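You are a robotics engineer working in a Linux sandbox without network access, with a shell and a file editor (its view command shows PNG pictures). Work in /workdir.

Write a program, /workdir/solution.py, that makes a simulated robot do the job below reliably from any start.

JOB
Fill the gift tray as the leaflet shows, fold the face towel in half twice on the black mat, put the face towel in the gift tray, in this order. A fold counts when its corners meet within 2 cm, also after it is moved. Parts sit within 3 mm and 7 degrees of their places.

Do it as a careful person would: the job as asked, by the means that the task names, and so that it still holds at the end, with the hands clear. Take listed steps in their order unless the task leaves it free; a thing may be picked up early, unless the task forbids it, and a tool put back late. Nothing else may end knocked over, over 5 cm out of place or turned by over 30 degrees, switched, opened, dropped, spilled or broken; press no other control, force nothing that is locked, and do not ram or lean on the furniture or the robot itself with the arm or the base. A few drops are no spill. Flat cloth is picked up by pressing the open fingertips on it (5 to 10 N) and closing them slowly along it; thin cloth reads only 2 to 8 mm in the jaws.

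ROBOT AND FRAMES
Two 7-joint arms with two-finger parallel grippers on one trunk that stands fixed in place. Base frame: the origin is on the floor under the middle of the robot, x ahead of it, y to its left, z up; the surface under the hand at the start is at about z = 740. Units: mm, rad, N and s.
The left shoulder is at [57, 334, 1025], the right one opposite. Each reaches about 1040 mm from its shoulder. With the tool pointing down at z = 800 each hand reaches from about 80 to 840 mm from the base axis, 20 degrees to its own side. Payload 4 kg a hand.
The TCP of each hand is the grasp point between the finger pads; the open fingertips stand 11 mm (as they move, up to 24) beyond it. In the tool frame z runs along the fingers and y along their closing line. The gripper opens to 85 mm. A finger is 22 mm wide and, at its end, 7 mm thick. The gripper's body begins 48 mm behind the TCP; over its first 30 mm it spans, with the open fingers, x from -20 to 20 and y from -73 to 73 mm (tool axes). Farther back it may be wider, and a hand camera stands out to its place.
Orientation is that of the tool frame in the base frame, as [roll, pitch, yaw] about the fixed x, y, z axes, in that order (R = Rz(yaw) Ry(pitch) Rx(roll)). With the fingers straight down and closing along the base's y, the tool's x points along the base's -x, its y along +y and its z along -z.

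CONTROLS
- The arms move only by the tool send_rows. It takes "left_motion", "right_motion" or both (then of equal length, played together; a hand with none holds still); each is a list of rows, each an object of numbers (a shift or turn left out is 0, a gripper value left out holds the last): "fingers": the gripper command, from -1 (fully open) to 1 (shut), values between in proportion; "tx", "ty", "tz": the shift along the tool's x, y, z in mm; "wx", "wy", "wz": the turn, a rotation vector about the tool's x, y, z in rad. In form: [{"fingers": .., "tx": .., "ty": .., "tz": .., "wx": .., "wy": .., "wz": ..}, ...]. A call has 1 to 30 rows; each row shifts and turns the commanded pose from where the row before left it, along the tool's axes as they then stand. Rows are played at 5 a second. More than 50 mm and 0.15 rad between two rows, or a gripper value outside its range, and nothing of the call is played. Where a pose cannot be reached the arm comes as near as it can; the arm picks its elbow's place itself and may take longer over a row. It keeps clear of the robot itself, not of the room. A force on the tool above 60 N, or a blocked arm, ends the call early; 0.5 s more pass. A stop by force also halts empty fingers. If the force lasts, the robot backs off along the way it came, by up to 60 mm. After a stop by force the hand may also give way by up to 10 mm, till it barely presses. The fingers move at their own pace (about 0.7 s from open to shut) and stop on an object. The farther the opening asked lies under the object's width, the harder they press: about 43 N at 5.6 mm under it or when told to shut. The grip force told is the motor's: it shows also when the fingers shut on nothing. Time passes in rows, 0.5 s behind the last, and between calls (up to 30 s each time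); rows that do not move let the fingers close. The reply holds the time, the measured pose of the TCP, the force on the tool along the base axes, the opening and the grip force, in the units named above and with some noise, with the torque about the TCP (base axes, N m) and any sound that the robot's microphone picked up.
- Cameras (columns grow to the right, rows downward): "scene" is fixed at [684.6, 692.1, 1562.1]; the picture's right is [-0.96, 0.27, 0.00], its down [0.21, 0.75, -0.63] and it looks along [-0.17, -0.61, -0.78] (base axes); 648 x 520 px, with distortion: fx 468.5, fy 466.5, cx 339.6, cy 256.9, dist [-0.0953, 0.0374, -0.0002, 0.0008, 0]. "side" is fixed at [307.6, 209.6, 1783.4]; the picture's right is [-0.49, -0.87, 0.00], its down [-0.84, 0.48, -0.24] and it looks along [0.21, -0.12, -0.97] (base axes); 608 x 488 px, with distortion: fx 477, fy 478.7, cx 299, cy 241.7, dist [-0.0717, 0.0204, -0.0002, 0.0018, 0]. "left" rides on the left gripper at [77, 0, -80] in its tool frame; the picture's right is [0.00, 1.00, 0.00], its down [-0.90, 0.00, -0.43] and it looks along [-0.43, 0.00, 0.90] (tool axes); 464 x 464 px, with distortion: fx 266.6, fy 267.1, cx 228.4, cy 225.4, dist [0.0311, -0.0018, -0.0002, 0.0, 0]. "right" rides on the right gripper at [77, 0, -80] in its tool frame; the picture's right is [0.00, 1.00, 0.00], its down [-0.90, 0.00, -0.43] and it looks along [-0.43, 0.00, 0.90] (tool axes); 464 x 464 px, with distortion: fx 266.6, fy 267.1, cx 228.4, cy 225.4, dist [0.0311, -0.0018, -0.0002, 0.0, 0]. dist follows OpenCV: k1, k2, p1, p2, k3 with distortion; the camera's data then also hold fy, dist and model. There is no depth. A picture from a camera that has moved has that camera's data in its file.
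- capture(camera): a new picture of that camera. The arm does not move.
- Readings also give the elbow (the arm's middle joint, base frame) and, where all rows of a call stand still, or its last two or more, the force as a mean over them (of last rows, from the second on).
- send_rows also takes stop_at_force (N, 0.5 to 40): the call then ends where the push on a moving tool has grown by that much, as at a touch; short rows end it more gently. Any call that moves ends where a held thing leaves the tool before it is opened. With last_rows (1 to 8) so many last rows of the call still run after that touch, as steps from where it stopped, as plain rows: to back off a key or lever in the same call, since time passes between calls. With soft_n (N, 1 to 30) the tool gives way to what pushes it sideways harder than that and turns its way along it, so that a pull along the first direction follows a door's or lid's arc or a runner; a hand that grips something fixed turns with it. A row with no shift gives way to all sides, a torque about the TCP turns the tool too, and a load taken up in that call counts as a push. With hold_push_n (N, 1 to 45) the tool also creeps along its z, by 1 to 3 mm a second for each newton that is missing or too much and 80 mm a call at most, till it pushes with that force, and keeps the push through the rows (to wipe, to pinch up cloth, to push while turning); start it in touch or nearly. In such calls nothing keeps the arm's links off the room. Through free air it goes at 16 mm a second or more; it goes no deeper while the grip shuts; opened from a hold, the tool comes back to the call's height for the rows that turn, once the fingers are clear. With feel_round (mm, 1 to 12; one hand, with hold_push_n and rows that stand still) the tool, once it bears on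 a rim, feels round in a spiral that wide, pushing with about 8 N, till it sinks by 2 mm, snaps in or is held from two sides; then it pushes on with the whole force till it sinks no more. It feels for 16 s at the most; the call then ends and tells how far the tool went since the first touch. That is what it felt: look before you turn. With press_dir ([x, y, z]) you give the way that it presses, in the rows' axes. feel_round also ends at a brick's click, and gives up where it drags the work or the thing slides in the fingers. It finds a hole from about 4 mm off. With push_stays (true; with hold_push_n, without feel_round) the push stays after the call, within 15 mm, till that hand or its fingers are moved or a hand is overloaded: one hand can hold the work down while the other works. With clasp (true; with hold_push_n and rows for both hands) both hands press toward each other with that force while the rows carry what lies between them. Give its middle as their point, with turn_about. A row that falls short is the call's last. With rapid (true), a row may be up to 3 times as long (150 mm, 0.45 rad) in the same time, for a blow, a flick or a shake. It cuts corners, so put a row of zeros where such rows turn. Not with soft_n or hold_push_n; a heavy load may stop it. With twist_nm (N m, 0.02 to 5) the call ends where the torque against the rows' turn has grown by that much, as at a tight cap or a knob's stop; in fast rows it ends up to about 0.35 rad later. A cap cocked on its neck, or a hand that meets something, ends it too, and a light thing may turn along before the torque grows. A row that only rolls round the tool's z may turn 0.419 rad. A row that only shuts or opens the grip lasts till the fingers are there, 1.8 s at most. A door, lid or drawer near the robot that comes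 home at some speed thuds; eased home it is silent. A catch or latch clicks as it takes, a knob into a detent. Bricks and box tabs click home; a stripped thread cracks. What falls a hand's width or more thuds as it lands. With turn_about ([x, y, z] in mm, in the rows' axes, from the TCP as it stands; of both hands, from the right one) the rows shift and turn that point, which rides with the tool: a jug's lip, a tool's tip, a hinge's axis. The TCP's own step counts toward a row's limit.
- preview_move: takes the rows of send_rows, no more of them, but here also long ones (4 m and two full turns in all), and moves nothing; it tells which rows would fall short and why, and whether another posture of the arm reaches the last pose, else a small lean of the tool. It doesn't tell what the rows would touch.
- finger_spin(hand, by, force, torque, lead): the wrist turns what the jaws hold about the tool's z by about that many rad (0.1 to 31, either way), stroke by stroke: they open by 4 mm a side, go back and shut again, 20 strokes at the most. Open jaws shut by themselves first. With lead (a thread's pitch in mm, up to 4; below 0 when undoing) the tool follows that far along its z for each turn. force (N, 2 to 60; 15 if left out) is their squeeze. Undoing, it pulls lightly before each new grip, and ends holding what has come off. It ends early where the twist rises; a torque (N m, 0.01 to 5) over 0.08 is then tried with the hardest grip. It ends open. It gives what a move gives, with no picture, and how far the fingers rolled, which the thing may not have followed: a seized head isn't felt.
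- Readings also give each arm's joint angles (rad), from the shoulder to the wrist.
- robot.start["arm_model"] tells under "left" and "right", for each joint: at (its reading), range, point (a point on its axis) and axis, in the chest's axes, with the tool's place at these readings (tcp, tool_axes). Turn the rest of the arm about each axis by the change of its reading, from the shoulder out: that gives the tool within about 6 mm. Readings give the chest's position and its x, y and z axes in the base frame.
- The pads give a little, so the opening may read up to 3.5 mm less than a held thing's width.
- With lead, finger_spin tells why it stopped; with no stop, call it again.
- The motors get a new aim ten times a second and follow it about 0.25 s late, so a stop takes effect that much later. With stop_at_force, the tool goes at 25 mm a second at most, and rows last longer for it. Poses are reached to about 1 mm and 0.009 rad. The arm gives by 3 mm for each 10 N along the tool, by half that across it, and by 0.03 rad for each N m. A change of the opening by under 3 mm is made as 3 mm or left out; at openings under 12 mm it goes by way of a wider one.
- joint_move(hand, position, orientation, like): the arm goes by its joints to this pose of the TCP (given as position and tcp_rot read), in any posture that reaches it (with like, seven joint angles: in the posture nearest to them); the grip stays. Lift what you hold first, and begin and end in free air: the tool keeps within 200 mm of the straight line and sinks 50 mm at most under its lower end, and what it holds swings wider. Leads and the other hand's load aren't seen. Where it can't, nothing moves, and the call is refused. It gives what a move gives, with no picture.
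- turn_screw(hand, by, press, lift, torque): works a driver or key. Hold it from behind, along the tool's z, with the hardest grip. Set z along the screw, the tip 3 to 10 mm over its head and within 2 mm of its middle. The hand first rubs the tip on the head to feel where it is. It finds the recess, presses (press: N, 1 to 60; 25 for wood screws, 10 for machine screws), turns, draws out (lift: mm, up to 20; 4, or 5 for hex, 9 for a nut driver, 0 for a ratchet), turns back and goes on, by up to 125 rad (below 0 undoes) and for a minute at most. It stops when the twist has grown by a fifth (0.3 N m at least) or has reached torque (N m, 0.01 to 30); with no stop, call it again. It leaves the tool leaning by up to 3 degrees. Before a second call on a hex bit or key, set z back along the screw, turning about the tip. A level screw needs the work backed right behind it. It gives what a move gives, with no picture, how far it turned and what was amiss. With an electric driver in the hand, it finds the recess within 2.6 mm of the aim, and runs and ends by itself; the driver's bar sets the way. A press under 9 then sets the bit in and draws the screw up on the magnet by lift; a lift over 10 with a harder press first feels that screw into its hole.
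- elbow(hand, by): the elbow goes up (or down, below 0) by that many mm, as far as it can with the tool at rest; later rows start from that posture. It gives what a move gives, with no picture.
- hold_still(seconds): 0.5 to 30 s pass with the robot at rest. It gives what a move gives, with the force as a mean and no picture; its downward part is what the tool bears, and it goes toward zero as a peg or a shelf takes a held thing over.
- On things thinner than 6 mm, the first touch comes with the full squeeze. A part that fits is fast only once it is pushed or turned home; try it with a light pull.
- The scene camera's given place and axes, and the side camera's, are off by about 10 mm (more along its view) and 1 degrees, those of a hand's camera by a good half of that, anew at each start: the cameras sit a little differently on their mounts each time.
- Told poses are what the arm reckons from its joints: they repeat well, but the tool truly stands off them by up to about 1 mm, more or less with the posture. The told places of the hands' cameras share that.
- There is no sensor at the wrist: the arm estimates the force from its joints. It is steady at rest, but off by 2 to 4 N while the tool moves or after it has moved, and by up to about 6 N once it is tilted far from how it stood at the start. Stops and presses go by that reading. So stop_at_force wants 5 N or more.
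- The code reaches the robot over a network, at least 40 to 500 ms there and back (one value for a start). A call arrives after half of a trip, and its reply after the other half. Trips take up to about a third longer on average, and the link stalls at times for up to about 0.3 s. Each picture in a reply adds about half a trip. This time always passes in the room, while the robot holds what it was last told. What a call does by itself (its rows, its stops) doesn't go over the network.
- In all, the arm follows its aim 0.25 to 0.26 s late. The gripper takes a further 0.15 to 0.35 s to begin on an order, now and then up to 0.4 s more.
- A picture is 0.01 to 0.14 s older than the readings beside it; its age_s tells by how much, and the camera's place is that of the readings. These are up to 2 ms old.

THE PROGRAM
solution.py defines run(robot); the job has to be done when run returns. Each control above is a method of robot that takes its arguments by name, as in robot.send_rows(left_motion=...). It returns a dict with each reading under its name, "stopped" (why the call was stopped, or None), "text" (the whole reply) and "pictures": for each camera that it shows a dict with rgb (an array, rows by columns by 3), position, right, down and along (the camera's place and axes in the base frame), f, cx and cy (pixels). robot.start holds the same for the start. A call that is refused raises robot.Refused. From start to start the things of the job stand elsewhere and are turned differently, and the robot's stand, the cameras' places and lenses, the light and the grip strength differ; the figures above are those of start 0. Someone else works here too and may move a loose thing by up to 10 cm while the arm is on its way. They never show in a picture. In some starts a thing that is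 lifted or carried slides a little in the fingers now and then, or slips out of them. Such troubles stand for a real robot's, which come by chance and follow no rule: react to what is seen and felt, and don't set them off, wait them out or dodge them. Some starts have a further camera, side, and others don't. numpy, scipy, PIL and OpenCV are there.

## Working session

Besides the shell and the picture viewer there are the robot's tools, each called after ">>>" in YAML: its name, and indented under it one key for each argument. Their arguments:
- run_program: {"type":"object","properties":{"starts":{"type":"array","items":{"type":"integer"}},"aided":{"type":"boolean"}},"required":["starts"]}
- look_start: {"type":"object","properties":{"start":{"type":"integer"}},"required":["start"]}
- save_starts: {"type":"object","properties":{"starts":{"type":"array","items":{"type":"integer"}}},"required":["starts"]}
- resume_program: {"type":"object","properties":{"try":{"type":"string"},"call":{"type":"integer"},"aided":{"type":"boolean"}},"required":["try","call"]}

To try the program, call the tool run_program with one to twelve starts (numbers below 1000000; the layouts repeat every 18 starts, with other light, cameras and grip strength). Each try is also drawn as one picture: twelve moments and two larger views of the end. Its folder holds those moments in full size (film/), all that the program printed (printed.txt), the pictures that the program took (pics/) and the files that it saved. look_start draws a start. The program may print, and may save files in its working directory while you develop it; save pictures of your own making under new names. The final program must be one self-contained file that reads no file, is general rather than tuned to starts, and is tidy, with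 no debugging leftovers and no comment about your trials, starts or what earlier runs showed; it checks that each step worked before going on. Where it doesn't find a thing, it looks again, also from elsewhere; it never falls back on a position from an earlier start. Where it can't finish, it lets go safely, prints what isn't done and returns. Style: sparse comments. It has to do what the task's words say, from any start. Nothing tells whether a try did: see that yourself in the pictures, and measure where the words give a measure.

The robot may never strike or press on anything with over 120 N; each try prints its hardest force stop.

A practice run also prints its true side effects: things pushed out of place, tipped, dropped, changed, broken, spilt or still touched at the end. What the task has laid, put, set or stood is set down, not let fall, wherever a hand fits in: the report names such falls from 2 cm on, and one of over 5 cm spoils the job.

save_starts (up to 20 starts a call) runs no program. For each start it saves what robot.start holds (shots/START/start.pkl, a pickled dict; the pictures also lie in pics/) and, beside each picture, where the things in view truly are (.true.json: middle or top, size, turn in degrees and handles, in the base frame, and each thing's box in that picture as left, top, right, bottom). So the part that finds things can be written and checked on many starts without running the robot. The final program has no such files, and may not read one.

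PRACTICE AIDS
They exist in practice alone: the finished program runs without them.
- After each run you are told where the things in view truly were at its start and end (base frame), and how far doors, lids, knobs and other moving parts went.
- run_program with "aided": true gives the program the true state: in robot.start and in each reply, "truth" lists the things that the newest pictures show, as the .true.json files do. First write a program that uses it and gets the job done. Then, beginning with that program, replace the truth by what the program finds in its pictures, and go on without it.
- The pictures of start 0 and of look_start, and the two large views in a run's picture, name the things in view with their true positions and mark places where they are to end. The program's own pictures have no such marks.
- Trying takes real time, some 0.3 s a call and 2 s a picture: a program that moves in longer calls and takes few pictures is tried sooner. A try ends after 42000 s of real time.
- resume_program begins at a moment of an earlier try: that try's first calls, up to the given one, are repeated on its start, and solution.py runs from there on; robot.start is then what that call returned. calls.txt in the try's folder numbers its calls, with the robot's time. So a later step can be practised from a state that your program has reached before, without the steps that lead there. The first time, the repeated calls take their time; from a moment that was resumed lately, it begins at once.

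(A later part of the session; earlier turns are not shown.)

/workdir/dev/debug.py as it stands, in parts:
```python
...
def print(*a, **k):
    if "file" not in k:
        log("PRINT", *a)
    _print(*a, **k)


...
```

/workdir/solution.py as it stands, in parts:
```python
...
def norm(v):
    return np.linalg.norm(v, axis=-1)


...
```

>>> run_program:
  starts: [232,233,234,235,236,237,238,239,240,241,244,245]

```text
start 232: the program ran to its end; ended at 662 s after 339 calls; force stops 0; side effects: none; picture: runs/054_start232/film.png
truly, at the start (base frame, mm): gift tray middle [570.0, -228.0, 757.0], turned -61.0 degrees; face cream jar middle [594.0, 322.0, 762.0], turned -95.0 degrees; serum bottle middle [511.0, 304.0, 784.0], turned -103.0 degrees; wrapped soap middle [458.0, 260.0, 765.0], turned -87.0 degrees; lip balm middle [831.0, 121.0, 773.0], turned 26.0 degrees; roll-on perfume middle [758.0, 291.0, 780.0], turned -74.0 degrees; face towel middle [516.0, 129.0, 762.0], its own corners [[455.0, 99.0, 745.0], [545.0, 30.0, 748.0], [590.0, 262.0, 744.0], [420.0, 95.0, 784.0]], 31% lying open; black mat top [575.0, 30.0, 742.0], turned 90.0 degrees; gift tray top [542.0, -244.0, 746.0], turned 119.0 degrees; saddle hook middle [506.0, 435.0, 771.0], turned -90.0 degrees; saddle hook middle [506.0, 480.0, 771.0], turned -90.0 degrees; rack post middle [655.0, 455.0, 818.0], turned 90.0 degrees; hook holder middle [527.0, 480.0, 760.0], turned -90.0 degrees; yellow nail polish middle [506.0, -505.0, 774.0], turned -90.0 degrees; lipstick cap middle [440.0, -505.0, 760.0], turned 90.0 degrees; saddle hook middle [506.0, 525.0, 771.0], turned -90.0 degrees
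truly, at the end (base frame, mm): gift tray middle [568.0, -229.0, 757.0], turned -61.0 degrees; face cream jar middle [638.0, -113.0, 777.0], turned 55.0 degrees; serum bottle middle [708.0, -237.0, 797.0], turned 46.0 degrees; wrapped soap middle [675.0, -178.0, 779.0], turned 120.0 degrees; lip balm middle [660.0, -151.0, 788.0], turned 175.0 degrees; roll-on perfume middle [691.0, -206.0, 794.0], turned 74.0 degrees; face towel middle [541.0, -243.0, 758.0], its own corners [[443.0, -232.0, 749.0], [436.0, -242.0, 753.0], [436.0, -236.0, 761.0], [445.0, -238.0, 770.0]], 27% lying open; black mat top [575.0, 30.0, 742.0], turned 90.0 degrees; gift tray top [540.0, -245.0, 746.0], turned 119.0 degrees; gift tray leaflet middle [960.0, -87.0, 873.0], turned -90.0 degrees; saddle hook middle [506.0, 480.0, 771.0], turned -90.0 degrees; saddle hook middle [506.0, 525.0, 771.0], turned -90.0 degrees; saddle hook middle [506.0, 435.0, 771.0], turned -90.0 degrees; hook holder middle [527.0, 480.0, 760.0], turned -90.0 degrees; rack post middle [655.0, 525.0, 818.0], turned 90.0 degrees; hook rack sign middle [495.0, 725.0, 766.0], turned -90.0 degrees
Done.

start 233: the program ran to its end; ended at 1042 s after 483 calls; force stops 0; side effects: none; picture: runs/054_start233/film.png
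truly, at the start (base frame, mm): gift tray middle [540.0, -208.0, 756.0], turned 25.0 degrees; face cream jar middle [602.0, 366.0, 762.0], turned -135.0 degrees; serum bottle middle [483.0, 310.0, 784.0], turned -101.0 degrees; wrapped soap middle [344.0, 351.0, 765.0], turned -128.0 degrees; lip balm middle [432.0, 372.0, 773.0], turned -58.0 degrees; roll-on perfume middle [429.0, 331.0, 780.0], turned -93.0 degrees; face towel middle [476.0, 131.0, 760.0], its own corners [[386.0, 110.0, 745.0], [469.0, 24.0, 746.0], [600.0, 224.0, 746.0], [364.0, 168.0, 760.0]], 35% lying open; black mat top [525.0, 80.0, 742.0], turned 90.0 degrees; gift tray top [554.0, -237.0, 746.0], turned -155.0 degrees; saddle hook middle [456.0, 485.0, 771.0], turned -90.0 degrees; blue nail polish middle [522.0, -455.0, 774.0], turned -90.0 degrees; yellow nail polish middle [456.0, -455.0, 774.0], turned -90.0 degrees; rack post middle [605.0, 505.0, 818.0], turned 90.0 degrees; beige foundation bottle middle [588.0, -455.0, 776.0], turned -90.0 degrees; saddle hook middle [456.0, 530.0, 771.0], turned -90.0 degrees; lipstick cap middle [390.0, -455.0, 760.0], turned 90.0 degrees
truly, at the end (base frame, mm): gift tray middle [541.0, -209.0, 756.0], turned 24.0 degrees; face cream jar middle [432.0, -128.0, 776.0], turned 99.0 degrees; serum bottle middle [561.0, -70.0, 799.0], turned 132.0 degrees; wrapped soap middle [500.0, -98.0, 779.0], turned -155.0 degrees; lip balm middle [472.0, -110.0, 788.0], turned 177.0 degrees; roll-on perfume middle [529.0, -85.0, 794.0], turned 142.0 degrees; face towel middle [556.0, -245.0, 761.0], its own corners [[540.0, -336.0, 751.0], [551.0, -336.0, 748.0], [538.0, -337.0, 776.0], [534.0, -340.0, 756.0]], 25% lying open; black mat top [525.0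, 80.0, 742.0], turned 90.0 degrees; gift tray top [554.0, -238.0, 746.0], turned -156.0 degrees; saddle hook middle [456.0, 530.0, 771.0], turned -90.0 degrees; saddle hook middle [456.0, 485.0, 771.0], turned -90.0 degrees; saddle hook middle [456.0, 575.0, 771.0], turned -90.0 degrees; rack post middle [605.0, 505.0, 818.0], turned 90.0 degrees; hook holder middle [477.0, 530.0, 760.0], turned -90.0 degrees; rack post middle [605.0, 575.0, 818.0], turned 90.0 degrees; blue nail polish middle [522.0, -455.0, 774.0], turned -90.0 degrees
face towel: its lowest layer is rucked up
Done.

start 234: the program ran to its end; ended at 998 s after 478 calls; force stops 0; side effects: none; picture: runs/054_start234/film.png
truly, at the start (base frame, mm): gift tray middle [574.0, -136.0, 757.0], turned -176.0 degrees; face cream jar middle [689.0, 401.0, 762.0], turned -8.0 degrees; serum bottle middle [845.0, 312.0, 784.0], turned 141.0 degrees; wrapped soap middle [485.0, 378.0, 765.0], turned -40.0 degrees; lip balm middle [420.0, 386.0, 773.0], turned 75.0 degrees; roll-on perfume middle [835.0, 421.0, 780.0], turned -174.0 degrees; face towel middle [643.0, 217.0, 760.0], its own corners [[579.0, 208.0, 745.0], [629.0, 109.0, 747.0], [777.0, 289.0, 743.0], [528.0, 328.0, 745.0]], 41% lying open; black mat top [575.0, 130.0, 742.0], turned 90.0 degrees; gift tray top [571.0, -104.0, 747.0], turned 4.0 degrees; saddle hook middle [506.0, 535.0, 771.0], turned -90.0 degrees; lipstick cap middle [440.0, -405.0, 760.0], turned 90.0 degrees; yellow nail polish middle [506.0, -405.0, 774.0], turned -90.0 degrees; saddle hook middle [506.0, 580.0, 771.0], turned -90.0 degrees; blue nail polish middle [572.0, -405.0, 774.0], turned -90.0 degrees; rack post middle [655.0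, 555.0, 818.0], turned 90.0 degrees; hook holder middle [527.0, 580.0, 760.0], turned -90.0 degrees
truly, at the end (base frame, mm): gift tray middle [573.0, -134.0, 757.0], turned -176.0 degrees; face cream jar middle [649.0, -248.0, 774.0], turned -154.0 degrees; serum bottle middle [508.0, -259.0, 796.0], turned -28.0 degrees; wrapped soap middle [574.0, -253.0, 777.0], turned -176.0 degrees; lip balm middle [605.0, -251.0, 786.0], turned -71.0 degrees; roll-on perfume middle [543.0, -255.0, 792.0], turned 40.0 degrees; face towel middle [577.0, -103.0, 759.0], its own corners [[624.0, -18.0, 751.0], [619.0, -8.0, 754.0], [621.0, -9.0, 762.0], [615.0, -14.0, 771.0]], 26% lying open; black mat top [575.0, 130.0, 742.0], turned 90.0 degrees; gift tray top [571.0, -102.0, 747.0], turned 4.0 degrees; blue nail polish middle [572.0, -405.0, 774.0], turned -90.0 degrees; beige foundation bottle middle [638.0, -405.0, 776.0], turned -90.0 degrees; yellow nail polish middle [506.0, -405.0, 774.0], turned -90.0 degrees; cream foundation bottle middle [704.0, -405.0, 776.0], turned -90.0 degrees; teal nail polish middle [572.0, -470.0, 774.0], turned -90.0 degrees; green nail polish middle [638.0, -470.0, 774.0], turned -90.0 degrees; lipstick cap middle [440.0, -405.0, 760.0], turned 90.0 degrees
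lip balm: it does not sit in its pocket
wrapped soap: it slipped out of the fingers
face towel: its corners do not meet
Done.

start 235: the program ran to its end; ended at 1501 s after 647 calls; force stops 0; side effects: none; picture: runs/054_start235/film.png
truly, at the start (base frame, mm): gift tray middle [627.0, -392.0, 755.0], turned -93.0 degrees; face cream jar middle [612.0, 232.0, 762.0], turned -157.0 degrees; serum bottle middle [798.0, 262.0, 784.0], turned -156.0 degrees; wrapped soap middle [728.0, 224.0, 765.0], turned 98.0 degrees; lip balm middle [519.0, 206.0, 773.0], turned -70.0 degrees; roll-on perfume middle [757.0, 167.0, 780.0], turned -138.0 degrees; face towel middle [545.0, 12.0, 760.0], its own corners [[479.0, -6.0, 745.0], [544.0, -93.0, 747.0], [674.0, 88.0, 747.0], [426.0, 71.0, 747.0]], 36% lying open; black mat top [575.0, -20.0, 742.0], turned 90.0 degrees; gift tray top [594.0, -390.0, 745.0], turned 87.0 degrees; hook rack sign middle [495.0, 675.0, 766.0], turned -90.0 degrees; notched bar middle [430.0, 675.0, 749.0], turned -90.0 degrees; saddle hook middle [506.0, 475.0, 771.0], turned -90.0 degrees; saddle hook middle [506.0, 430.0, 771.0], turned -90.0 degrees; hook rack base middle [615.0, 675.0, 751.0], turned -90.0 degrees; hook holder middle [527.0, 430.0, 760.0], turned -90.0 degrees; rack post middle [655.0, 475.0, 818.0], turned 90.0 degrees
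truly, at the end (base frame, mm): gift tray middle [623.0, -392.0, 755.0], turned -93.0 degrees; face cream jar middle [745.0, -331.0, 774.0], turned -24.0 degrees; serum bottle middle [737.0, -473.0, 796.0], turned -24.0 degrees; wrapped soap middle [741.0, -407.0, 777.0], turned -93.0 degrees; lip balm middle [742.0, -376.0, 785.0], turned 63.0 degrees; roll-on perfume middle [739.0, -438.0, 792.0], turned -5.0 degrees; face towel middle [587.0, -385.0, 758.0], its own corners [[504.0, -325.0, 748.0], [500.0, -330.0, 753.0], [502.0, -328.0, 760.0], [503.0, -330.0, 765.0]], 26% lying open; black mat top [575.0, -20.0, 742.0], turned 90.0 degrees; gift tray top [591.0, -390.0, 745.0], turned 87.0 degrees; cream foundation bottle middle [704.0, -555.0, 776.0], turned -90.0 degrees; brown foundation bottle middle [704.0, -620.0, 776.0], turned -90.0 degrees; beige foundation bottle middle [638.0, -555.0, 776.0], turned -90.0 degrees; green nail polish middle [638.0, -620.0, 774.0], turned -90.0 degrees; lipstick cap middle [704.0, -685.0, 760.0], turned 90.0 degrees; blue nail polish middle [572.0, -555.0, 774.0], turned -90.0 degrees; orange lipstick middle [638.0, -685.0, 772.0], turned -90.0 degrees
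face towel: its corners do not meet
face towel: the fingers did not get hold of the towel
face towel: its corners do not meet
face towel: its corners do not meet
Done.

start 236: the program ran to its end; ended at 814 s after 349 calls; force stops 0; side effects: none; picture: runs/054_start236/film.png
truly, at the start (base frame, mm): gift tray middle [440.0, -274.0, 757.0], turned -68.0 degrees; face cream jar middle [258.0, 226.0, 762.0], turned 107.0 degrees; serum bottle middle [610.0, 88.0, 784.0], turned 80.0 degrees; wrapped soap middle [486.0, 246.0, 765.0], turned -91.0 degrees; lip balm middle [695.0, 143.0, 773.0], turned -59.0 degrees; roll-on perfume middle [684.0, 216.0, 780.0], turned -34.0 degrees; face towel middle [419.0, 46.0, 761.0], its own corners [[342.0, 9.0, 745.0], [441.0, -55.0, 748.0], [524.0, 168.0, 746.0], [299.0, 73.0, 745.0]], 36% lying open; black mat top [425.0, -20.0, 742.0], turned 90.0 degrees; gift tray top [410.0, -286.0, 746.0], turned 112.0 degrees; rack post middle [505.0, 405.0, 818.0], turned 90.0 degrees; saddle hook middle [356.0, 385.0, 771.0], turned -90.0 degrees; gift tray leaflet middle [768.0, -112.0, 873.0], turned -94.0 degrees; saddle hook middle [356.0, 430.0, 771.0], turned -90.0 degrees
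truly, at the end (base frame, mm): gift tray middle [438.0, -275.0, 757.0], turned -68.0 degrees; face cream jar middle [523.0, -168.0, 777.0], turned -144.0 degrees; serum bottle middle [577.0, -300.0, 797.0], turned -139.0 degrees; wrapped soap middle [551.0, -238.0, 779.0], turned 113.0 degrees; lip balm middle [540.0, -209.0, 788.0], turned 61.0 degrees; roll-on perfume middle [563.0, -268.0, 794.0], turned 80.0 degrees; face towel middle [404.0, -286.0, 758.0], its own corners [[306.0, -264.0, 750.0], [300.0, -269.0, 754.0], [303.0, -266.0, 762.0], [310.0, -276.0, 770.0]], 26% lying open; black mat top [425.0, -20.0, 742.0], turned 90.0 degrees; gift tray top [408.0, -287.0, 746.0], turned 112.0 degrees; gift tray leaflet middle [768.0, -112.0, 873.0], turned -94.0 degrees; saddle hook middle [356.0, 430.0, 771.0], turned -90.0 degrees; saddle hook middle [356.0, 385.0, 771.0], turned -90.0 degrees; saddle hook middle [356.0, 475.0, 771.0], turned -90.0 degrees; rack post middle [505.0, 405.0, 818.0], turned 90.0 degrees; hook holder middle [377.0, 430.0, 760.0], turned -90.0 degrees; rack post middle [505.0, 475.0, 818.0], turned 90.0 degrees
serum bottle: it slipped out of the fingers
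Done.

start 237: the program ran to its end; ended at 1234 s after 582 calls; force stops 0; side effects: none; picture: runs/054_start237/film.png
truly, at the start (base frame, mm): gift tray middle [522.0, -100.0, 757.0], turned 176.0 degrees; face cream jar middle [550.0, 367.0, 762.0], turned 24.0 degrees; serum bottle middle [709.0, 163.0, 784.0], turned -111.0 degrees; wrapped soap middle [411.0, 393.0, 765.0], turned -135.0 degrees; lip balm middle [492.0, 439.0, 773.0], turned 109.0 degrees; roll-on perfume middle [660.0, 388.0, 780.0], turned -154.0 degrees; face towel middle [542.0, 227.0, 764.0], its own corners [[480.0, 208.0, 745.0], [559.0, 125.0, 747.0], [629.0, 344.0, 746.0], [463.0, 192.0, 790.0]], 30% lying open; black mat top [525.0, 130.0, 742.0], turned 90.0 degrees; gift tray top [524.0, -67.0, 747.0], turned -4.0 degrees; saddle hook middle [456.0, 535.0, 771.0], turned -90.0 degrees; rack post middle [605.0, 555.0, 818.0], turned 90.0 degrees; saddle hook middle [456.0, 580.0, 771.0], turned -90.0 degrees; hook holder middle [478.0, 580.0, 760.0], turned -90.0 degrees; rack post middle [605.0, 625.0, 818.0], turned 90.0 degrees; saddle hook middle [456.0, 625.0, 771.0], turned -90.0 degrees; yellow nail polish middle [456.0, -405.0, 774.0], turned -90.0 degrees
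truly, at the end (base frame, mm): gift tray middle [522.0, -99.0, 757.0], turned 176.0 degrees; face cream jar middle [581.0, -222.0, 774.0], turned 35.0 degrees; serum bottle middle [440.0, -213.0, 797.0], turned -100.0 degrees; wrapped soap middle [506.0, -217.0, 777.0], turned 176.0 degrees; lip balm middle [537.0, -218.0, 786.0], turned 121.0 degrees; roll-on perfume middle [475.0, -215.0, 792.0], turned -143.0 degrees; face towel middle [526.0, -68.0, 759.0], its own corners [[586.0, 15.0, 763.0], [576.0, 13.0, 774.0], [585.0, 13.0, 751.0], [581.0, 18.0, 755.0]], 26% lying open; black mat top [525.0, 130.0, 742.0], turned 90.0 degrees; gift tray top [524.0, -66.0, 747.0], turned -4.0 degrees; blue nail polish middle [522.0, -405.0, 774.0], turned -90.0 degrees; yellow nail polish middle [456.0, -405.0, 774.0], turned -90.0 degrees; beige foundation bottle middle [588.0, -405.0, 776.0], turned -90.0 degrees; lipstick cap middle [390.0, -405.0, 760.0], turned 90.0 degrees; cream foundation bottle middle [654.0, -405.0, 776.0], turned -90.0 degrees; lipstick cap middle [456.0, -470.0, 760.0], turned 90.0 degrees; saddle hook middle [456.0, 625.0, 771.0], turned -90.0 degrees
face towel: its corners do not meet
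Done.

start 238: the program ran to its end; ended at 947 s after 406 calls; force stops 0; side effects: none; picture: runs/054_start238/film.png
truly, at the start (base frame, mm): gift tray middle [593.0, -261.0, 755.0], turned 86.0 degrees; face cream jar middle [729.0, 394.0, 762.0], turned -72.0 degrees; serum bottle middle [526.0, 377.0, 784.0], turned -140.0 degrees; wrapped soap middle [459.0, 387.0, 765.0], turned -97.0 degrees; lip balm middle [574.0, 370.0, 773.0], turned 128.0 degrees; roll-on perfume middle [619.0, 383.0, 780.0], turned -17.0 degrees; face towel middle [605.0, 156.0, 762.0], its own corners [[529.0, 155.0, 745.0], [593.0, 57.0, 747.0], [725.0, 237.0, 745.0], [512.0, 150.0, 764.0]], 30% lying open; black mat top [575.0, 130.0, 742.0], turned 90.0 degrees; gift tray top [625.0, -263.0, 745.0], turned -94.0 degrees; yellow nail polish middle [506.0, -405.0, 774.0], turned -90.0 degrees; blue nail polish middle [572.0, -405.0, 774.0], turned -90.0 degrees; lipstick cap middle [440.0, -405.0, 760.0], turned 90.0 degrees; beige foundation bottle middle [638.0, -405.0, 776.0], turned -90.0 degrees; cream foundation bottle middle [704.0, -405.0, 776.0], turned -90.0 degrees; lipstick cap middle [506.0, -470.0, 760.0], turned 90.0 degrees; teal nail polish middle [572.0, -470.0, 774.0], turned -90.0 degrees
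truly, at the end (base frame, mm): gift tray middle [593.0, -261.0, 755.0], turned 86.0 degrees; face cream jar middle [471.0, -319.0, 774.0], turned -135.0 degrees; serum bottle middle [480.0, -178.0, 796.0], turned 158.0 degrees; wrapped soap middle [476.0, -245.0, 777.0], turned -93.0 degrees; lip balm middle [474.0, -275.0, 785.0], turned 64.0 degrees; roll-on perfume middle [478.0, -213.0, 792.0], turned -81.0 degrees; face towel middle [622.0, -262.0, 757.0], its own corners [[709.0, -319.0, 751.0], [701.0, -321.0, 748.0], [695.0, -321.0, 770.0], [707.0, -326.0, 755.0]], 26% lying open; black mat top [575.0, 130.0, 742.0], turned 90.0 degrees; gift tray top [626.0, -263.0, 745.0], turned -94.0 degrees; yellow nail polish middle [506.0, -405.0, 774.0], turned -90.0 degrees; blue nail polish middle [572.0, -405.0, 774.0], turned -90.0 degrees; lipstick cap middle [440.0, -405.0, 760.0], turned 90.0 degrees; beige foundation bottle middle [638.0, -405.0, 776.0], turned -90.0 degrees; lipstick cap middle [506.0, -470.0, 760.0], turned 90.0 degrees; teal nail polish middle [572.0, -470.0, 774.0], turned -90.0 degrees; cream foundation bottle middle [704.0, -405.0, 776.0], turned -90.0 degrees
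Done.

start 239: the program ran to its end; ended at 1474 s after 622 calls; force stops 0; side effects: none; picture: runs/054_start239/film.png
truly, at the start (base frame, mm): gift tray middle [580.0, -205.0, 756.0], turned 109.0 degrees; face cream jar middle [484.0, 408.0, 762.0], turned 98.0 degrees; serum bottle middle [702.0, 335.0, 784.0], turned -96.0 degrees; wrapped soap middle [603.0, 354.0, 765.0], turned -63.0 degrees; lip balm middle [546.0, 332.0, 773.0], turned 15.0 degrees; roll-on perfume middle [678.0, 385.0, 780.0], turned 13.0 degrees; face towel middle [546.0, 151.0, 760.0], its own corners [[470.0, 143.0, 745.0], [538.0, 50.0, 746.0], [664.0, 241.0, 745.0], [439.0, 164.0, 769.0]], 31% lying open; black mat top [575.0, 80.0, 742.0], turned 90.0 degrees; gift tray top [610.0, -194.0, 746.0], turned -71.0 degrees; saddle hook middle [506.0, 485.0, 771.0], turned -90.0 degrees; saddle hook middle [506.0, 530.0, 771.0], turned -90.0 degrees; rack post middle [655.0, 505.0, 818.0], turned 90.0 degrees; hook holder middle [527.0, 530.0, 760.0], turned -90.0 degrees; saddle hook middle [506.0, 575.0, 771.0], turned -90.0 degrees; lipstick cap middle [440.0, -455.0, 760.0], turned 90.0 degrees; rack post middle [655.0, 575.0, 818.0], turned 90.0 degrees
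truly, at the end (base frame, mm): gift tray middle [582.0, -204.0, 756.0], turned 110.0 degrees; face cream jar middle [494.0, -307.0, 774.0], turned 58.0 degrees; serum bottle middle [446.0, -174.0, 798.0], turned -137.0 degrees; wrapped soap middle [468.0, -236.0, 778.0], turned -69.0 degrees; lip balm middle [479.0, -265.0, 786.0], turned -25.0 degrees; roll-on perfume middle [458.0, -207.0, 793.0], turned -35.0 degrees; face towel middle [613.0, -197.0, 758.0], its own corners [[713.0, -221.0, 763.0], [709.0, -213.0, 770.0], [711.0, -224.0, 750.0], [713.0, -220.0, 754.0]], 26% lying open; black mat top [575.0, 80.0, 742.0], turned 90.0 degrees; gift tray top [613.0, -193.0, 746.0], turned -70.0 degrees; yellow nail polish middle [506.0, -455.0, 774.0], turned -90.0 degrees; blue nail polish middle [572.0, -455.0, 774.0], turned -90.0 degrees; saddle hook middle [506.0, 485.0, 771.0], turned -90.0 degrees; saddle hook middle [506.0, 530.0, 771.0], turned -90.0 degrees; lipstick cap middle [440.0, -455.0, 760.0], turned 90.0 degrees; beige foundation bottle middle [638.0, -455.0, 776.0], turned -90.0 degrees; saddle hook middle [506.0, 575.0, 771.0], turned -90.0 degrees
face towel: its corners do not meet
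face towel: the fingers did not get hold of the towel
Done.

start 240: the program ran to its end; ended at 1036 s after 424 calls; force stops 0; side effects: none; picture: runs/054_start240/film.png
truly, at the start (base frame, mm): gift tray middle [542.0, -226.0, 756.0], turned 79.0 degrees; face cream jar middle [562.0, 367.0, 762.0], turned -72.0 degrees; serum bottle middle [465.0, 363.0, 784.0], turned 45.0 degrees; wrapped soap middle [412.0, 354.0, 765.0], turned -11.0 degrees; lip balm middle [620.0, 310.0, 773.0], turned -19.0 degrees; roll-on perfume middle [675.0, 378.0, 780.0], turned -180.0 degrees; face towel middle [520.0, 81.0, 761.0], its own corners [[448.0, 63.0, 745.0], [521.0, -24.0, 748.0], [649.0, 167.0, 746.0], [408.0, 129.0, 762.0]], 35% lying open; black mat top [525.0, 80.0, 742.0], turned 90.0 degrees; gift tray top [574.0, -232.0, 746.0], turned -101.0 degrees; saddle hook middle [456.0, 485.0, 771.0], turned -90.0 degrees; blue nail polish middle [522.0, -455.0, 774.0], turned -90.0 degrees; rack post middle [605.0, 505.0, 818.0], turned 90.0 degrees; yellow nail polish middle [456.0, -455.0, 774.0], turned -90.0 degrees; beige foundation bottle middle [588.0, -455.0, 776.0], turned -90.0 degrees; saddle hook middle [456.0, 530.0, 771.0], turned -90.0 degrees; lipstick cap middle [390.0, -455.0, 760.0], turned 90.0 degrees
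truly, at the end (base frame, mm): gift tray middle [543.0, -227.0, 756.0], turned 79.0 degrees; face cream jar middle [415.0, -270.0, 774.0], turned -143.0 degrees; serum bottle middle [442.0, -132.0, 798.0], turned -26.0 degrees; wrapped soap middle [429.0, -197.0, 778.0], turned -102.0 degrees; lip balm middle [423.0, -228.0, 786.0], turned -90.0 degrees; roll-on perfume middle [434.0, -166.0, 794.0], turned 111.0 degrees; face towel middle [570.0, -235.0, 758.0], its own corners [[641.0, -303.0, 748.0], [649.0, -298.0, 754.0], [651.0, -300.0, 760.0], [652.0, -297.0, 771.0]], 26% lying open; black mat top [525.0, 80.0, 742.0], turned 90.0 degrees; gift tray top [575.0, -232.0, 746.0], turned -101.0 degrees; saddle hook middle [456.0, 485.0, 771.0], turned -90.0 degrees; saddle hook middle [456.0, 530.0, 771.0], turned -90.0 degrees; yellow nail polish middle [456.0, -455.0, 774.0], turned -90.0 degrees; blue nail polish middle [522.0, -455.0, 774.0], turned -90.0 degrees; saddle hook middle [456.0, 575.0, 771.0], turned -90.0 degrees; rack post middle [605.0, 505.0, 818.0], turned 90.0 degrees; lipstick cap middle [390.0, -455.0, 760.0], turned 90.0 degrees
face towel: its corners do not meet
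Done.

start 241: the program ran to its end; ended at 891 s after 437 calls; force stops 0; side effects: none; picture: runs/054_start241/film.png
truly, at the start (base frame, mm): gift tray middle [547.0, -275.0, 757.0], turned 43.0 degrees; face cream jar middle [343.0, 90.0, 763.0], turned 162.0 degrees; serum bottle middle [602.0, 237.0, 784.0], turned -104.0 degrees; wrapped soap middle [454.0, 261.0, 765.0], turned 54.0 degrees; lip balm middle [346.0, 259.0, 773.0], turned 58.0 degrees; roll-on perfume middle [540.0, 212.0, 780.0], turned 48.0 degrees; face towel middle [586.0, 7.0, 762.0], its own corners [[522.0, -30.0, 745.0], [625.0, -83.0, 748.0], [653.0, 141.0, 747.0], [523.0, -19.0, 795.0]], 30% lying open; black mat top [525.0, -20.0, 742.0], turned 90.0 degrees; gift tray top [569.0, -299.0, 746.0], turned -137.0 degrees; saddle hook middle [456.0, 385.0, 771.0], turned -90.0 degrees; rack post middle [605.0, 405.0, 818.0], turned 90.0 degrees; saddle hook middle [456.0, 430.0, 771.0], turned -90.0 degrees; hook holder middle [478.0, 430.0, 760.0], turned -90.0 degrees; saddle hook middle [456.0, 475.0, 771.0], turned -90.0 degrees; rack post middle [605.0, 475.0, 818.0], turned 90.0 degrees; blue nail polish middle [522.0, -555.0, 774.0], turned -90.0 degrees
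truly, at the end (base frame, mm): gift tray middle [548.0, -277.0, 757.0], turned 43.0 degrees; face cream jar middle [419.0, -235.0, 776.0], turned 40.0 degrees; serum bottle middle [524.0, -139.0, 798.0], turned 133.0 degrees; wrapped soap middle [474.0, -184.0, 779.0], turned 43.0 degrees; lip balm middle [452.0, -205.0, 787.0], turned -65.0 degrees; roll-on perfume middle [498.0, -163.0, 794.0], turned -75.0 degrees; face towel middle [572.0, -303.0, 759.0], its own corners [[585.0, -406.0, 750.0], [589.0, -408.0, 755.0], [588.0, -403.0, 762.0], [588.0, -396.0, 768.0]], 26% lying open; black mat top [525.0, -20.0, 742.0], turned 90.0 degrees; gift tray top [570.0, -301.0, 747.0], turned -137.0 degrees; saddle hook middle [456.0, 475.0, 771.0], turned -90.0 degrees; saddle hook middle [456.0, 430.0, 771.0], turned -90.0 degrees; saddle hook middle [456.0, 385.0, 771.0], turned -90.0 degrees; hook holder middle [478.0, 430.0, 760.0], turned -90.0 degrees; rack post middle [605.0, 405.0, 818.0], turned 90.0 degrees; hook rack sign middle [445.0, 675.0, 766.0], turned -90.0 degrees; blue nail polish middle [522.0, -555.0, 774.0], turned -90.0 degrees
face towel: its corners do not meet
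Done.

start 244: the program ran to its end; ended at 1175 s after 517 calls; force stops 0; side effects: none; picture: runs/054_start244/film.png
truly, at the start (base frame, mm): gift tray middle [527.0, -235.0, 756.0], turned -165.0 degrees; face cream jar middle [409.0, 390.0, 762.0], turned -123.0 degrees; serum bottle middle [615.0, 351.0, 784.0], turned 48.0 degrees; wrapped soap middle [355.0, 310.0, 765.0], turned 82.0 degrees; lip balm middle [496.0, 352.0, 773.0], turned 157.0 degrees; roll-on perfume middle [707.0, 287.0, 780.0], turned -125.0 degrees; face towel middle [519.0, 145.0, 762.0], its own corners [[440.0, 135.0, 745.0], [519.0, 42.0, 749.0], [629.0, 239.0, 746.0], [433.0, 265.0, 745.0]], 35% lying open; black mat top [525.0, 80.0, 742.0], turned 90.0 degrees; gift tray top [519.0, -204.0, 747.0], turned 15.0 degrees; blue nail polish middle [522.0, -455.0, 774.0], turned -90.0 degrees; yellow nail polish middle [456.0, -455.0, 774.0], turned -90.0 degrees; beige foundation bottle middle [588.0, -455.0, 776.0], turned -90.0 degrees; lipstick cap middle [390.0, -455.0, 760.0], turned 90.0 degrees; cream foundation bottle middle [654.0, -455.0, 776.0], turned -90.0 degrees; teal nail polish middle [522.0, -520.0, 774.0], turned -90.0 degrees; green nail polish middle [588.0, -520.0, 774.0], turned -90.0 degrees
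truly, at the end (base frame, mm): gift tray middle [526.0, -233.0, 756.0], turned -165.0 degrees; face cream jar middle [621.0, -330.0, 774.0], turned 99.0 degrees; serum bottle middle [485.0, -367.0, 796.0], turned -133.0 degrees; wrapped soap middle [548.0, -350.0, 777.0], turned 15.0 degrees; lip balm middle [579.0, -342.0, 786.0], turned 22.0 degrees; roll-on perfume middle [518.0, -358.0, 792.0], turned 98.0 degrees; face towel middle [518.0, -208.0, 759.0], its own corners [[539.0, -107.0, 753.0], [546.0, -115.0, 752.0], [550.0, -115.0, 773.0], [547.0, -107.0, 760.0]], 26% lying open; black mat top [525.0, 80.0, 742.0], turned 90.0 degrees; gift tray top [518.0, -202.0, 747.0], turned 15.0 degrees; beige foundation bottle middle [588.0, -455.0, 776.0], turned -90.0 degrees; blue nail polish middle [522.0, -455.0, 774.0], turned -90.0 degrees; cream foundation bottle middle [654.0, -455.0, 776.0], turned -90.0 degrees; green nail polish middle [588.0, -520.0, 774.0], turned -90.0 degrees; yellow nail polish middle [456.0, -455.0, 774.0], turned -90.0 degrees; teal nail polish middle [522.0, -520.0, 774.0], turned -90.0 degrees; brown foundation bottle middle [654.0, -520.0, 776.0], turned -90.0 degrees
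wrapped soap: it slipped out of the fingers
serum bottle: it slipped out of the fingers
Done.

start 245: the program ran to its end; ended at 2446 s after 1019 calls; force stops 0; side effects: none; picture: runs/054_start245/film.png
truly, at the start (base frame, mm): gift tray middle [585.0, -238.0, 757.0], turned -12.0 degrees; face cream jar middle [740.0, 304.0, 762.0], turned 93.0 degrees; serum bottle middle [622.0, 272.0, 784.0], turned -59.0 degrees; wrapped soap middle [477.0, 293.0, 765.0], turned -137.0 degrees; lip balm middle [390.0, 252.0, 773.0], turned -176.0 degrees; roll-on perfume middle [674.0, 287.0, 780.0], turned 87.0 degrees; face towel middle [578.0, 121.0, 761.0], its own corners [[500.0, 136.0, 745.0], [549.0, 25.0, 748.0], [707.0, 187.0, 746.0], [473.0, 151.0, 771.0]], 30% lying open; black mat top [575.0, 30.0, 742.0], turned 90.0 degrees; gift tray top [578.0, -269.0, 746.0], turned 168.0 degrees; notched bar middle [430.0, 725.0, 749.0], turned -90.0 degrees; hook rack sign middle [495.0, 725.0, 766.0], turned -90.0 degrees; saddle hook middle [506.0, 525.0, 771.0], turned -90.0 degrees; saddle hook middle [506.0, 480.0, 771.0], turned -90.0 degrees; hook holder middle [527.0, 480.0, 760.0], turned -90.0 degrees; hook rack base middle [615.0, 725.0, 751.0], turned -90.0 degrees; saddle hook middle [506.0, 435.0, 771.0], turned -90.0 degrees
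truly, at the end (base frame, mm): gift tray middle [581.0, -250.0, 757.0], turned -13.0 degrees; face cream jar middle [542.0, -120.0, 776.0], turned -70.0 degrees; serum bottle middle [680.0, -151.0, 798.0], turned 167.0 degrees; wrapped soap middle [615.0, -136.0, 779.0], turned 167.0 degrees; lip balm middle [585.0, -129.0, 788.0], turned 21.0 degrees; roll-on perfume middle [646.0, -143.0, 794.0], turned -73.0 degrees; face towel middle [571.0, -284.0, 759.0], its own corners [[496.0, -352.0, 750.0], [499.0, -356.0, 756.0], [496.0, -355.0, 763.0], [506.0, -353.0, 771.0]], 26% lying open; black mat top [575.0, 30.0, 742.0], turned 90.0 degrees; gift tray top [574.0, -281.0, 747.0], turned 167.0 degrees; saddle hook middle [506.0, 480.0, 771.0], turned -90.0 degrees; saddle hook middle [506.0, 525.0, 771.0], turned -90.0 degrees; saddle hook middle [506.0, 435.0, 771.0], turned -90.0 degrees; hook holder middle [527.0, 480.0, 760.0], turned -90.0 degrees; gift tray leaflet middle [904.0, -91.0, 873.0], turned -86.0 degrees; rack post middle [655.0, 455.0, 818.0], turned 90.0 degrees; rack post middle [655.0, 525.0, 818.0], turned 90.0 degrees
wrapped soap: it does not sit in its pocket
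serum bottle: it slipped out of the fingers
face towel: its corners do not meet
face towel: its corners do not meet
face towel: its corners do not meet
face towel: it slipped out of the fingers
Done.
```

```bash
cd /workdir && cmp solution.py keep/final_054.py && cmp solution.py runs/054_start245/solution.py && python dev/lint.py; grep -nE '#D|open\(|truth|log\("' solution.py | head; python - <<'EOF'
import numpy as np
# tray x,y,yaw; jar, serum, soap, balm, roll-on; soap yaw; towel corners
E={232:((568,-229,-61),[(638,-113),(708,-237),(675,-178),(660,-151),(691,-206)],120,[[443,-232,749],[436,-242,753],[436,-236,761],[445,-238,770]]),
233:((541,-209,24),[(432,-128),(561,-70),(500,-98),(472,-110),(529,-85)],-155,[[540,-336,751],[551,-336,748],[538,-337,776],[534,-340,756]]),
234:((573,-134,-176),[(649,-248),(508,-259),(574,-253),(605,-251),(543,-255)],-176,[[624,-18,751],[619,-8,754],[621,-9,762],[615,-14,771]]),
235:((623,-392,-93),[(745,-331),(737,-473),(741,-407),(742,-376),(739,-438)],-93,[[504,-325,748],[500,-330,753],[502,-328,760],[503,-330,765]]),
236:((438,-275,-68),[(523,-168),(577,-300),(551,-238),(540,-209),(563,-268)],113,[[306,-264,750],[300,-269,754],[303,-266,762],[310,-276,770]]),
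237:((522,-99,176),[(581,-222),(440,-213),(506,-217),(537,-218),(475,-215)],176,[[586,15,763],[576,13,774],[585,13,751],[581,18,755]]),
238:((593,-261,86),[(471,-319),(480,-178),(476,-245),(474,-275),(478,-213)],-93,[[709,-319,751],[701,-321,748],[695,-321,770],[707,-326,755]]),
239:((582,-204,110),[(494,-307),(446,-174),(468,-236),(479,-265),(458,-207)],-69,[[713,-221,763],[709,-213,770],[711,-224,750],[713,-220,754]]),
240:((543,-227,79),[(415,-270),(442,-132),(429,-197),(423,-228),(434,-166)],-102,[[641,-303,748],[649,-298,754],[651,-300,760],[652,-297,771]]),
241:((548,-277,43),[(419,-235),(524,-139),(474,-184),(452,-205),(498,-163)],43,[[585,-406,750],[589,-408,755],[588,-403,762],[588,-396,768]]),
244:((526,-233,-165),[(621,-330),(485,-367),(548,-350),(579,-342),(518,-358)],15,[[539,-107,753],[546,-115,752],[550,-115,773],[547,-107,760]]),
245:((581,-250,-13),[(542,-120),(680,-151),(615,-136),(585,-129),(646,-143)],167,[[496,-352,750],[499,-356,756],[496,-355,763],[506,-353,771]])}
L={}
for s,(t,p,y,c) in E.items():
    a=np.deg2rad(t[2]+90); L[s]=(np.array(p)-t[:2])@np.array([[np.cos(a),-np.sin(a)],[np.sin(a),np.cos(a)]])
m=np.median(list(L.values()),0); print(m.round(1).tolist())
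dia=lambda c:np.linalg.norm(c[:,None]-c,axis=-1).max()
for s,(t,p,y,c) in E.items():
    c=np.array(c,float); print(s,'corners level %.1f, with height %.1f'%(dia(c[:,:2]),dia(c)),'| parts off %.1f'%np.linalg.norm(L[s]-m,axis=1).max(),'soap turn',(y-t[2]+90)%180-90)
EOF
grep -n -A12 '^PARTS' solution.py | cut -c1-130
```

```text
lines 2282 long []
once []
undefined set()
[[118.3, 67.0], [118.7, -74.8], [118.6, -7.8], [118.2, 23.0], [118.6, -39.6]]
232 corners level 12.2, with height 21.9 | parts off 1.0 soap turn 1
233 corners level 17.5, with height 30.9 | parts off 0.5 soap turn 1
234 corners level 11.2, with height 22.3 | parts off 1.9 soap turn 0
235 corners level 6.4, with height 17.7 | parts off 1.0 soap turn 0
236 corners level 12.6, with height 23.7 | parts off 1.1 soap turn 1
237 corners level 10.2, with height 24.7 | parts off 1.2 soap turn 0
238 corners level 14.1, with height 23.7 | parts off 0.9 soap turn 1
239 corners level 11.2, with height 22.9 | parts off 1.3 soap turn 1
240 corners level 12.5, with height 26.2 | parts off 1.6 soap turn -1
241 corners level 12.0, with height 20.8 | parts off 2.3 soap turn 0
244 corners level 13.6, with height 24.2 | parts off 1.3 soap turn 0
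245 corners level 10.2, with height 23.3 | parts off 0.7 soap turn 0
491:PARTS = (
492-    Part("face cream jar", ((0, 21), (32, 21), (33, 21.5), (43, 21.4)), (255, 320, 0.15), (32, 44), 0,
493-         25, 66.7, (42.8,)),
494-    Part("lip balm", ((0, 8.9), (66.3, 8.9)), (335, 373, 0.25), (48, 67), 0.3,
495-         33, 22.4, (18.7,), label=((10, 0.5), (21, -1), (45, 1), (56, -0.5))),
496-    Part("wrapped soap", ((0, 25), (50, 25)), (85, 155, 0.12), (0, 50), 0,
497-         27, -8.45, (51.1, 21.6), box=(50, 20), label=((20, -4), (29, 8), (38.5, -4))),
498-    Part("roll-on perfume", ((0, 11), (56, 11), (57, 10.6), (79.5, 10.6)), (214, 250, 0.22), (44, 56), 0.2,
499-         38, -39.8, (22.8,)),
500-    Part("serum bottle", ((0, 14), (49, 14), (57, 9), (70, 8.7), (71, 5.5), (86, 5)), (8, 27.5, 0.3), (42, 58), 0.35,
501-         28, -74.65, (28.8,)),
502-)
503-
```

View /workdir/runs/054_start233/film.png

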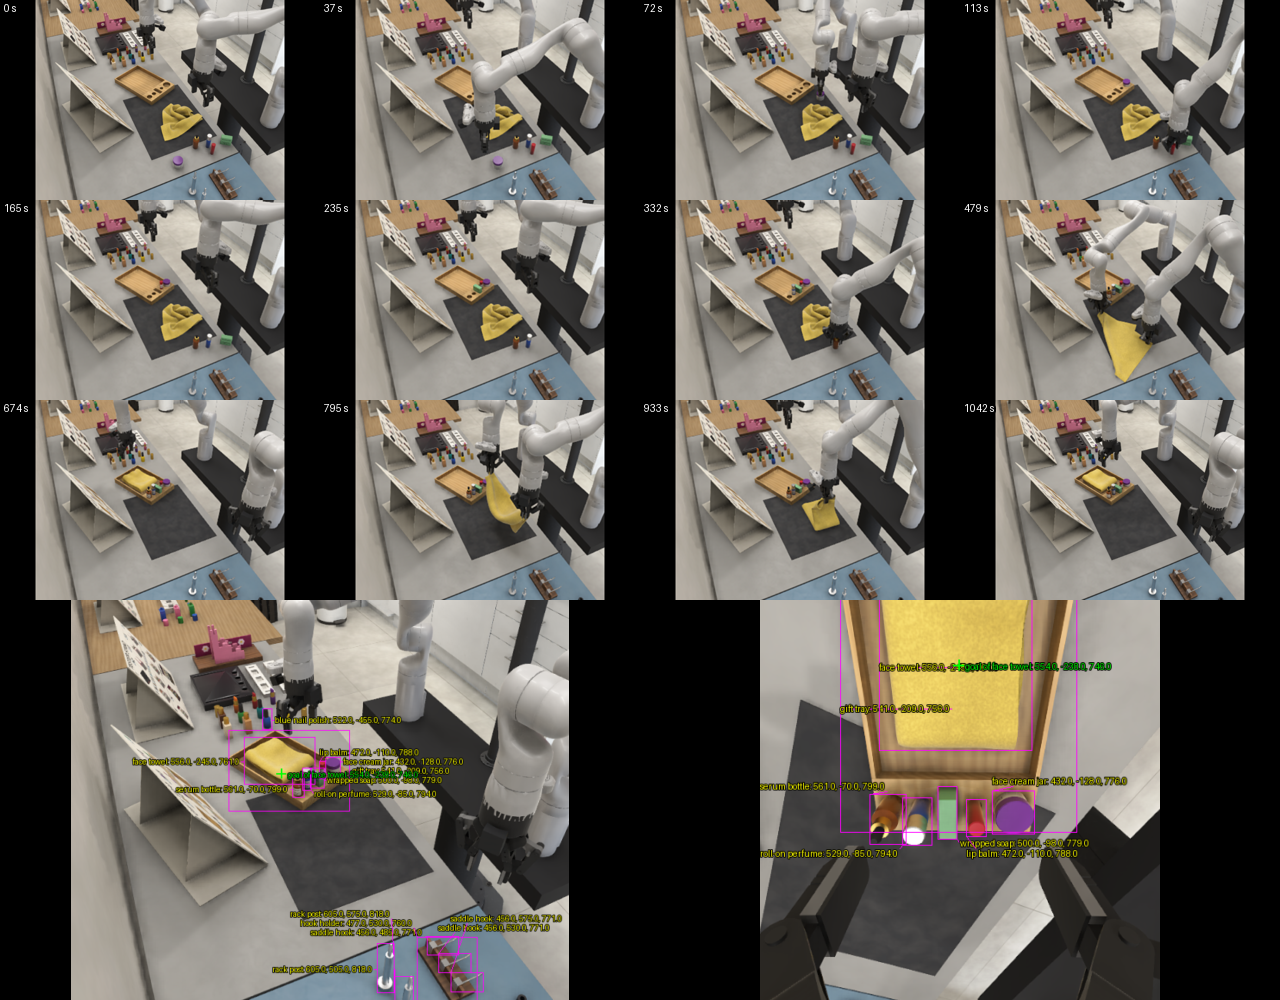

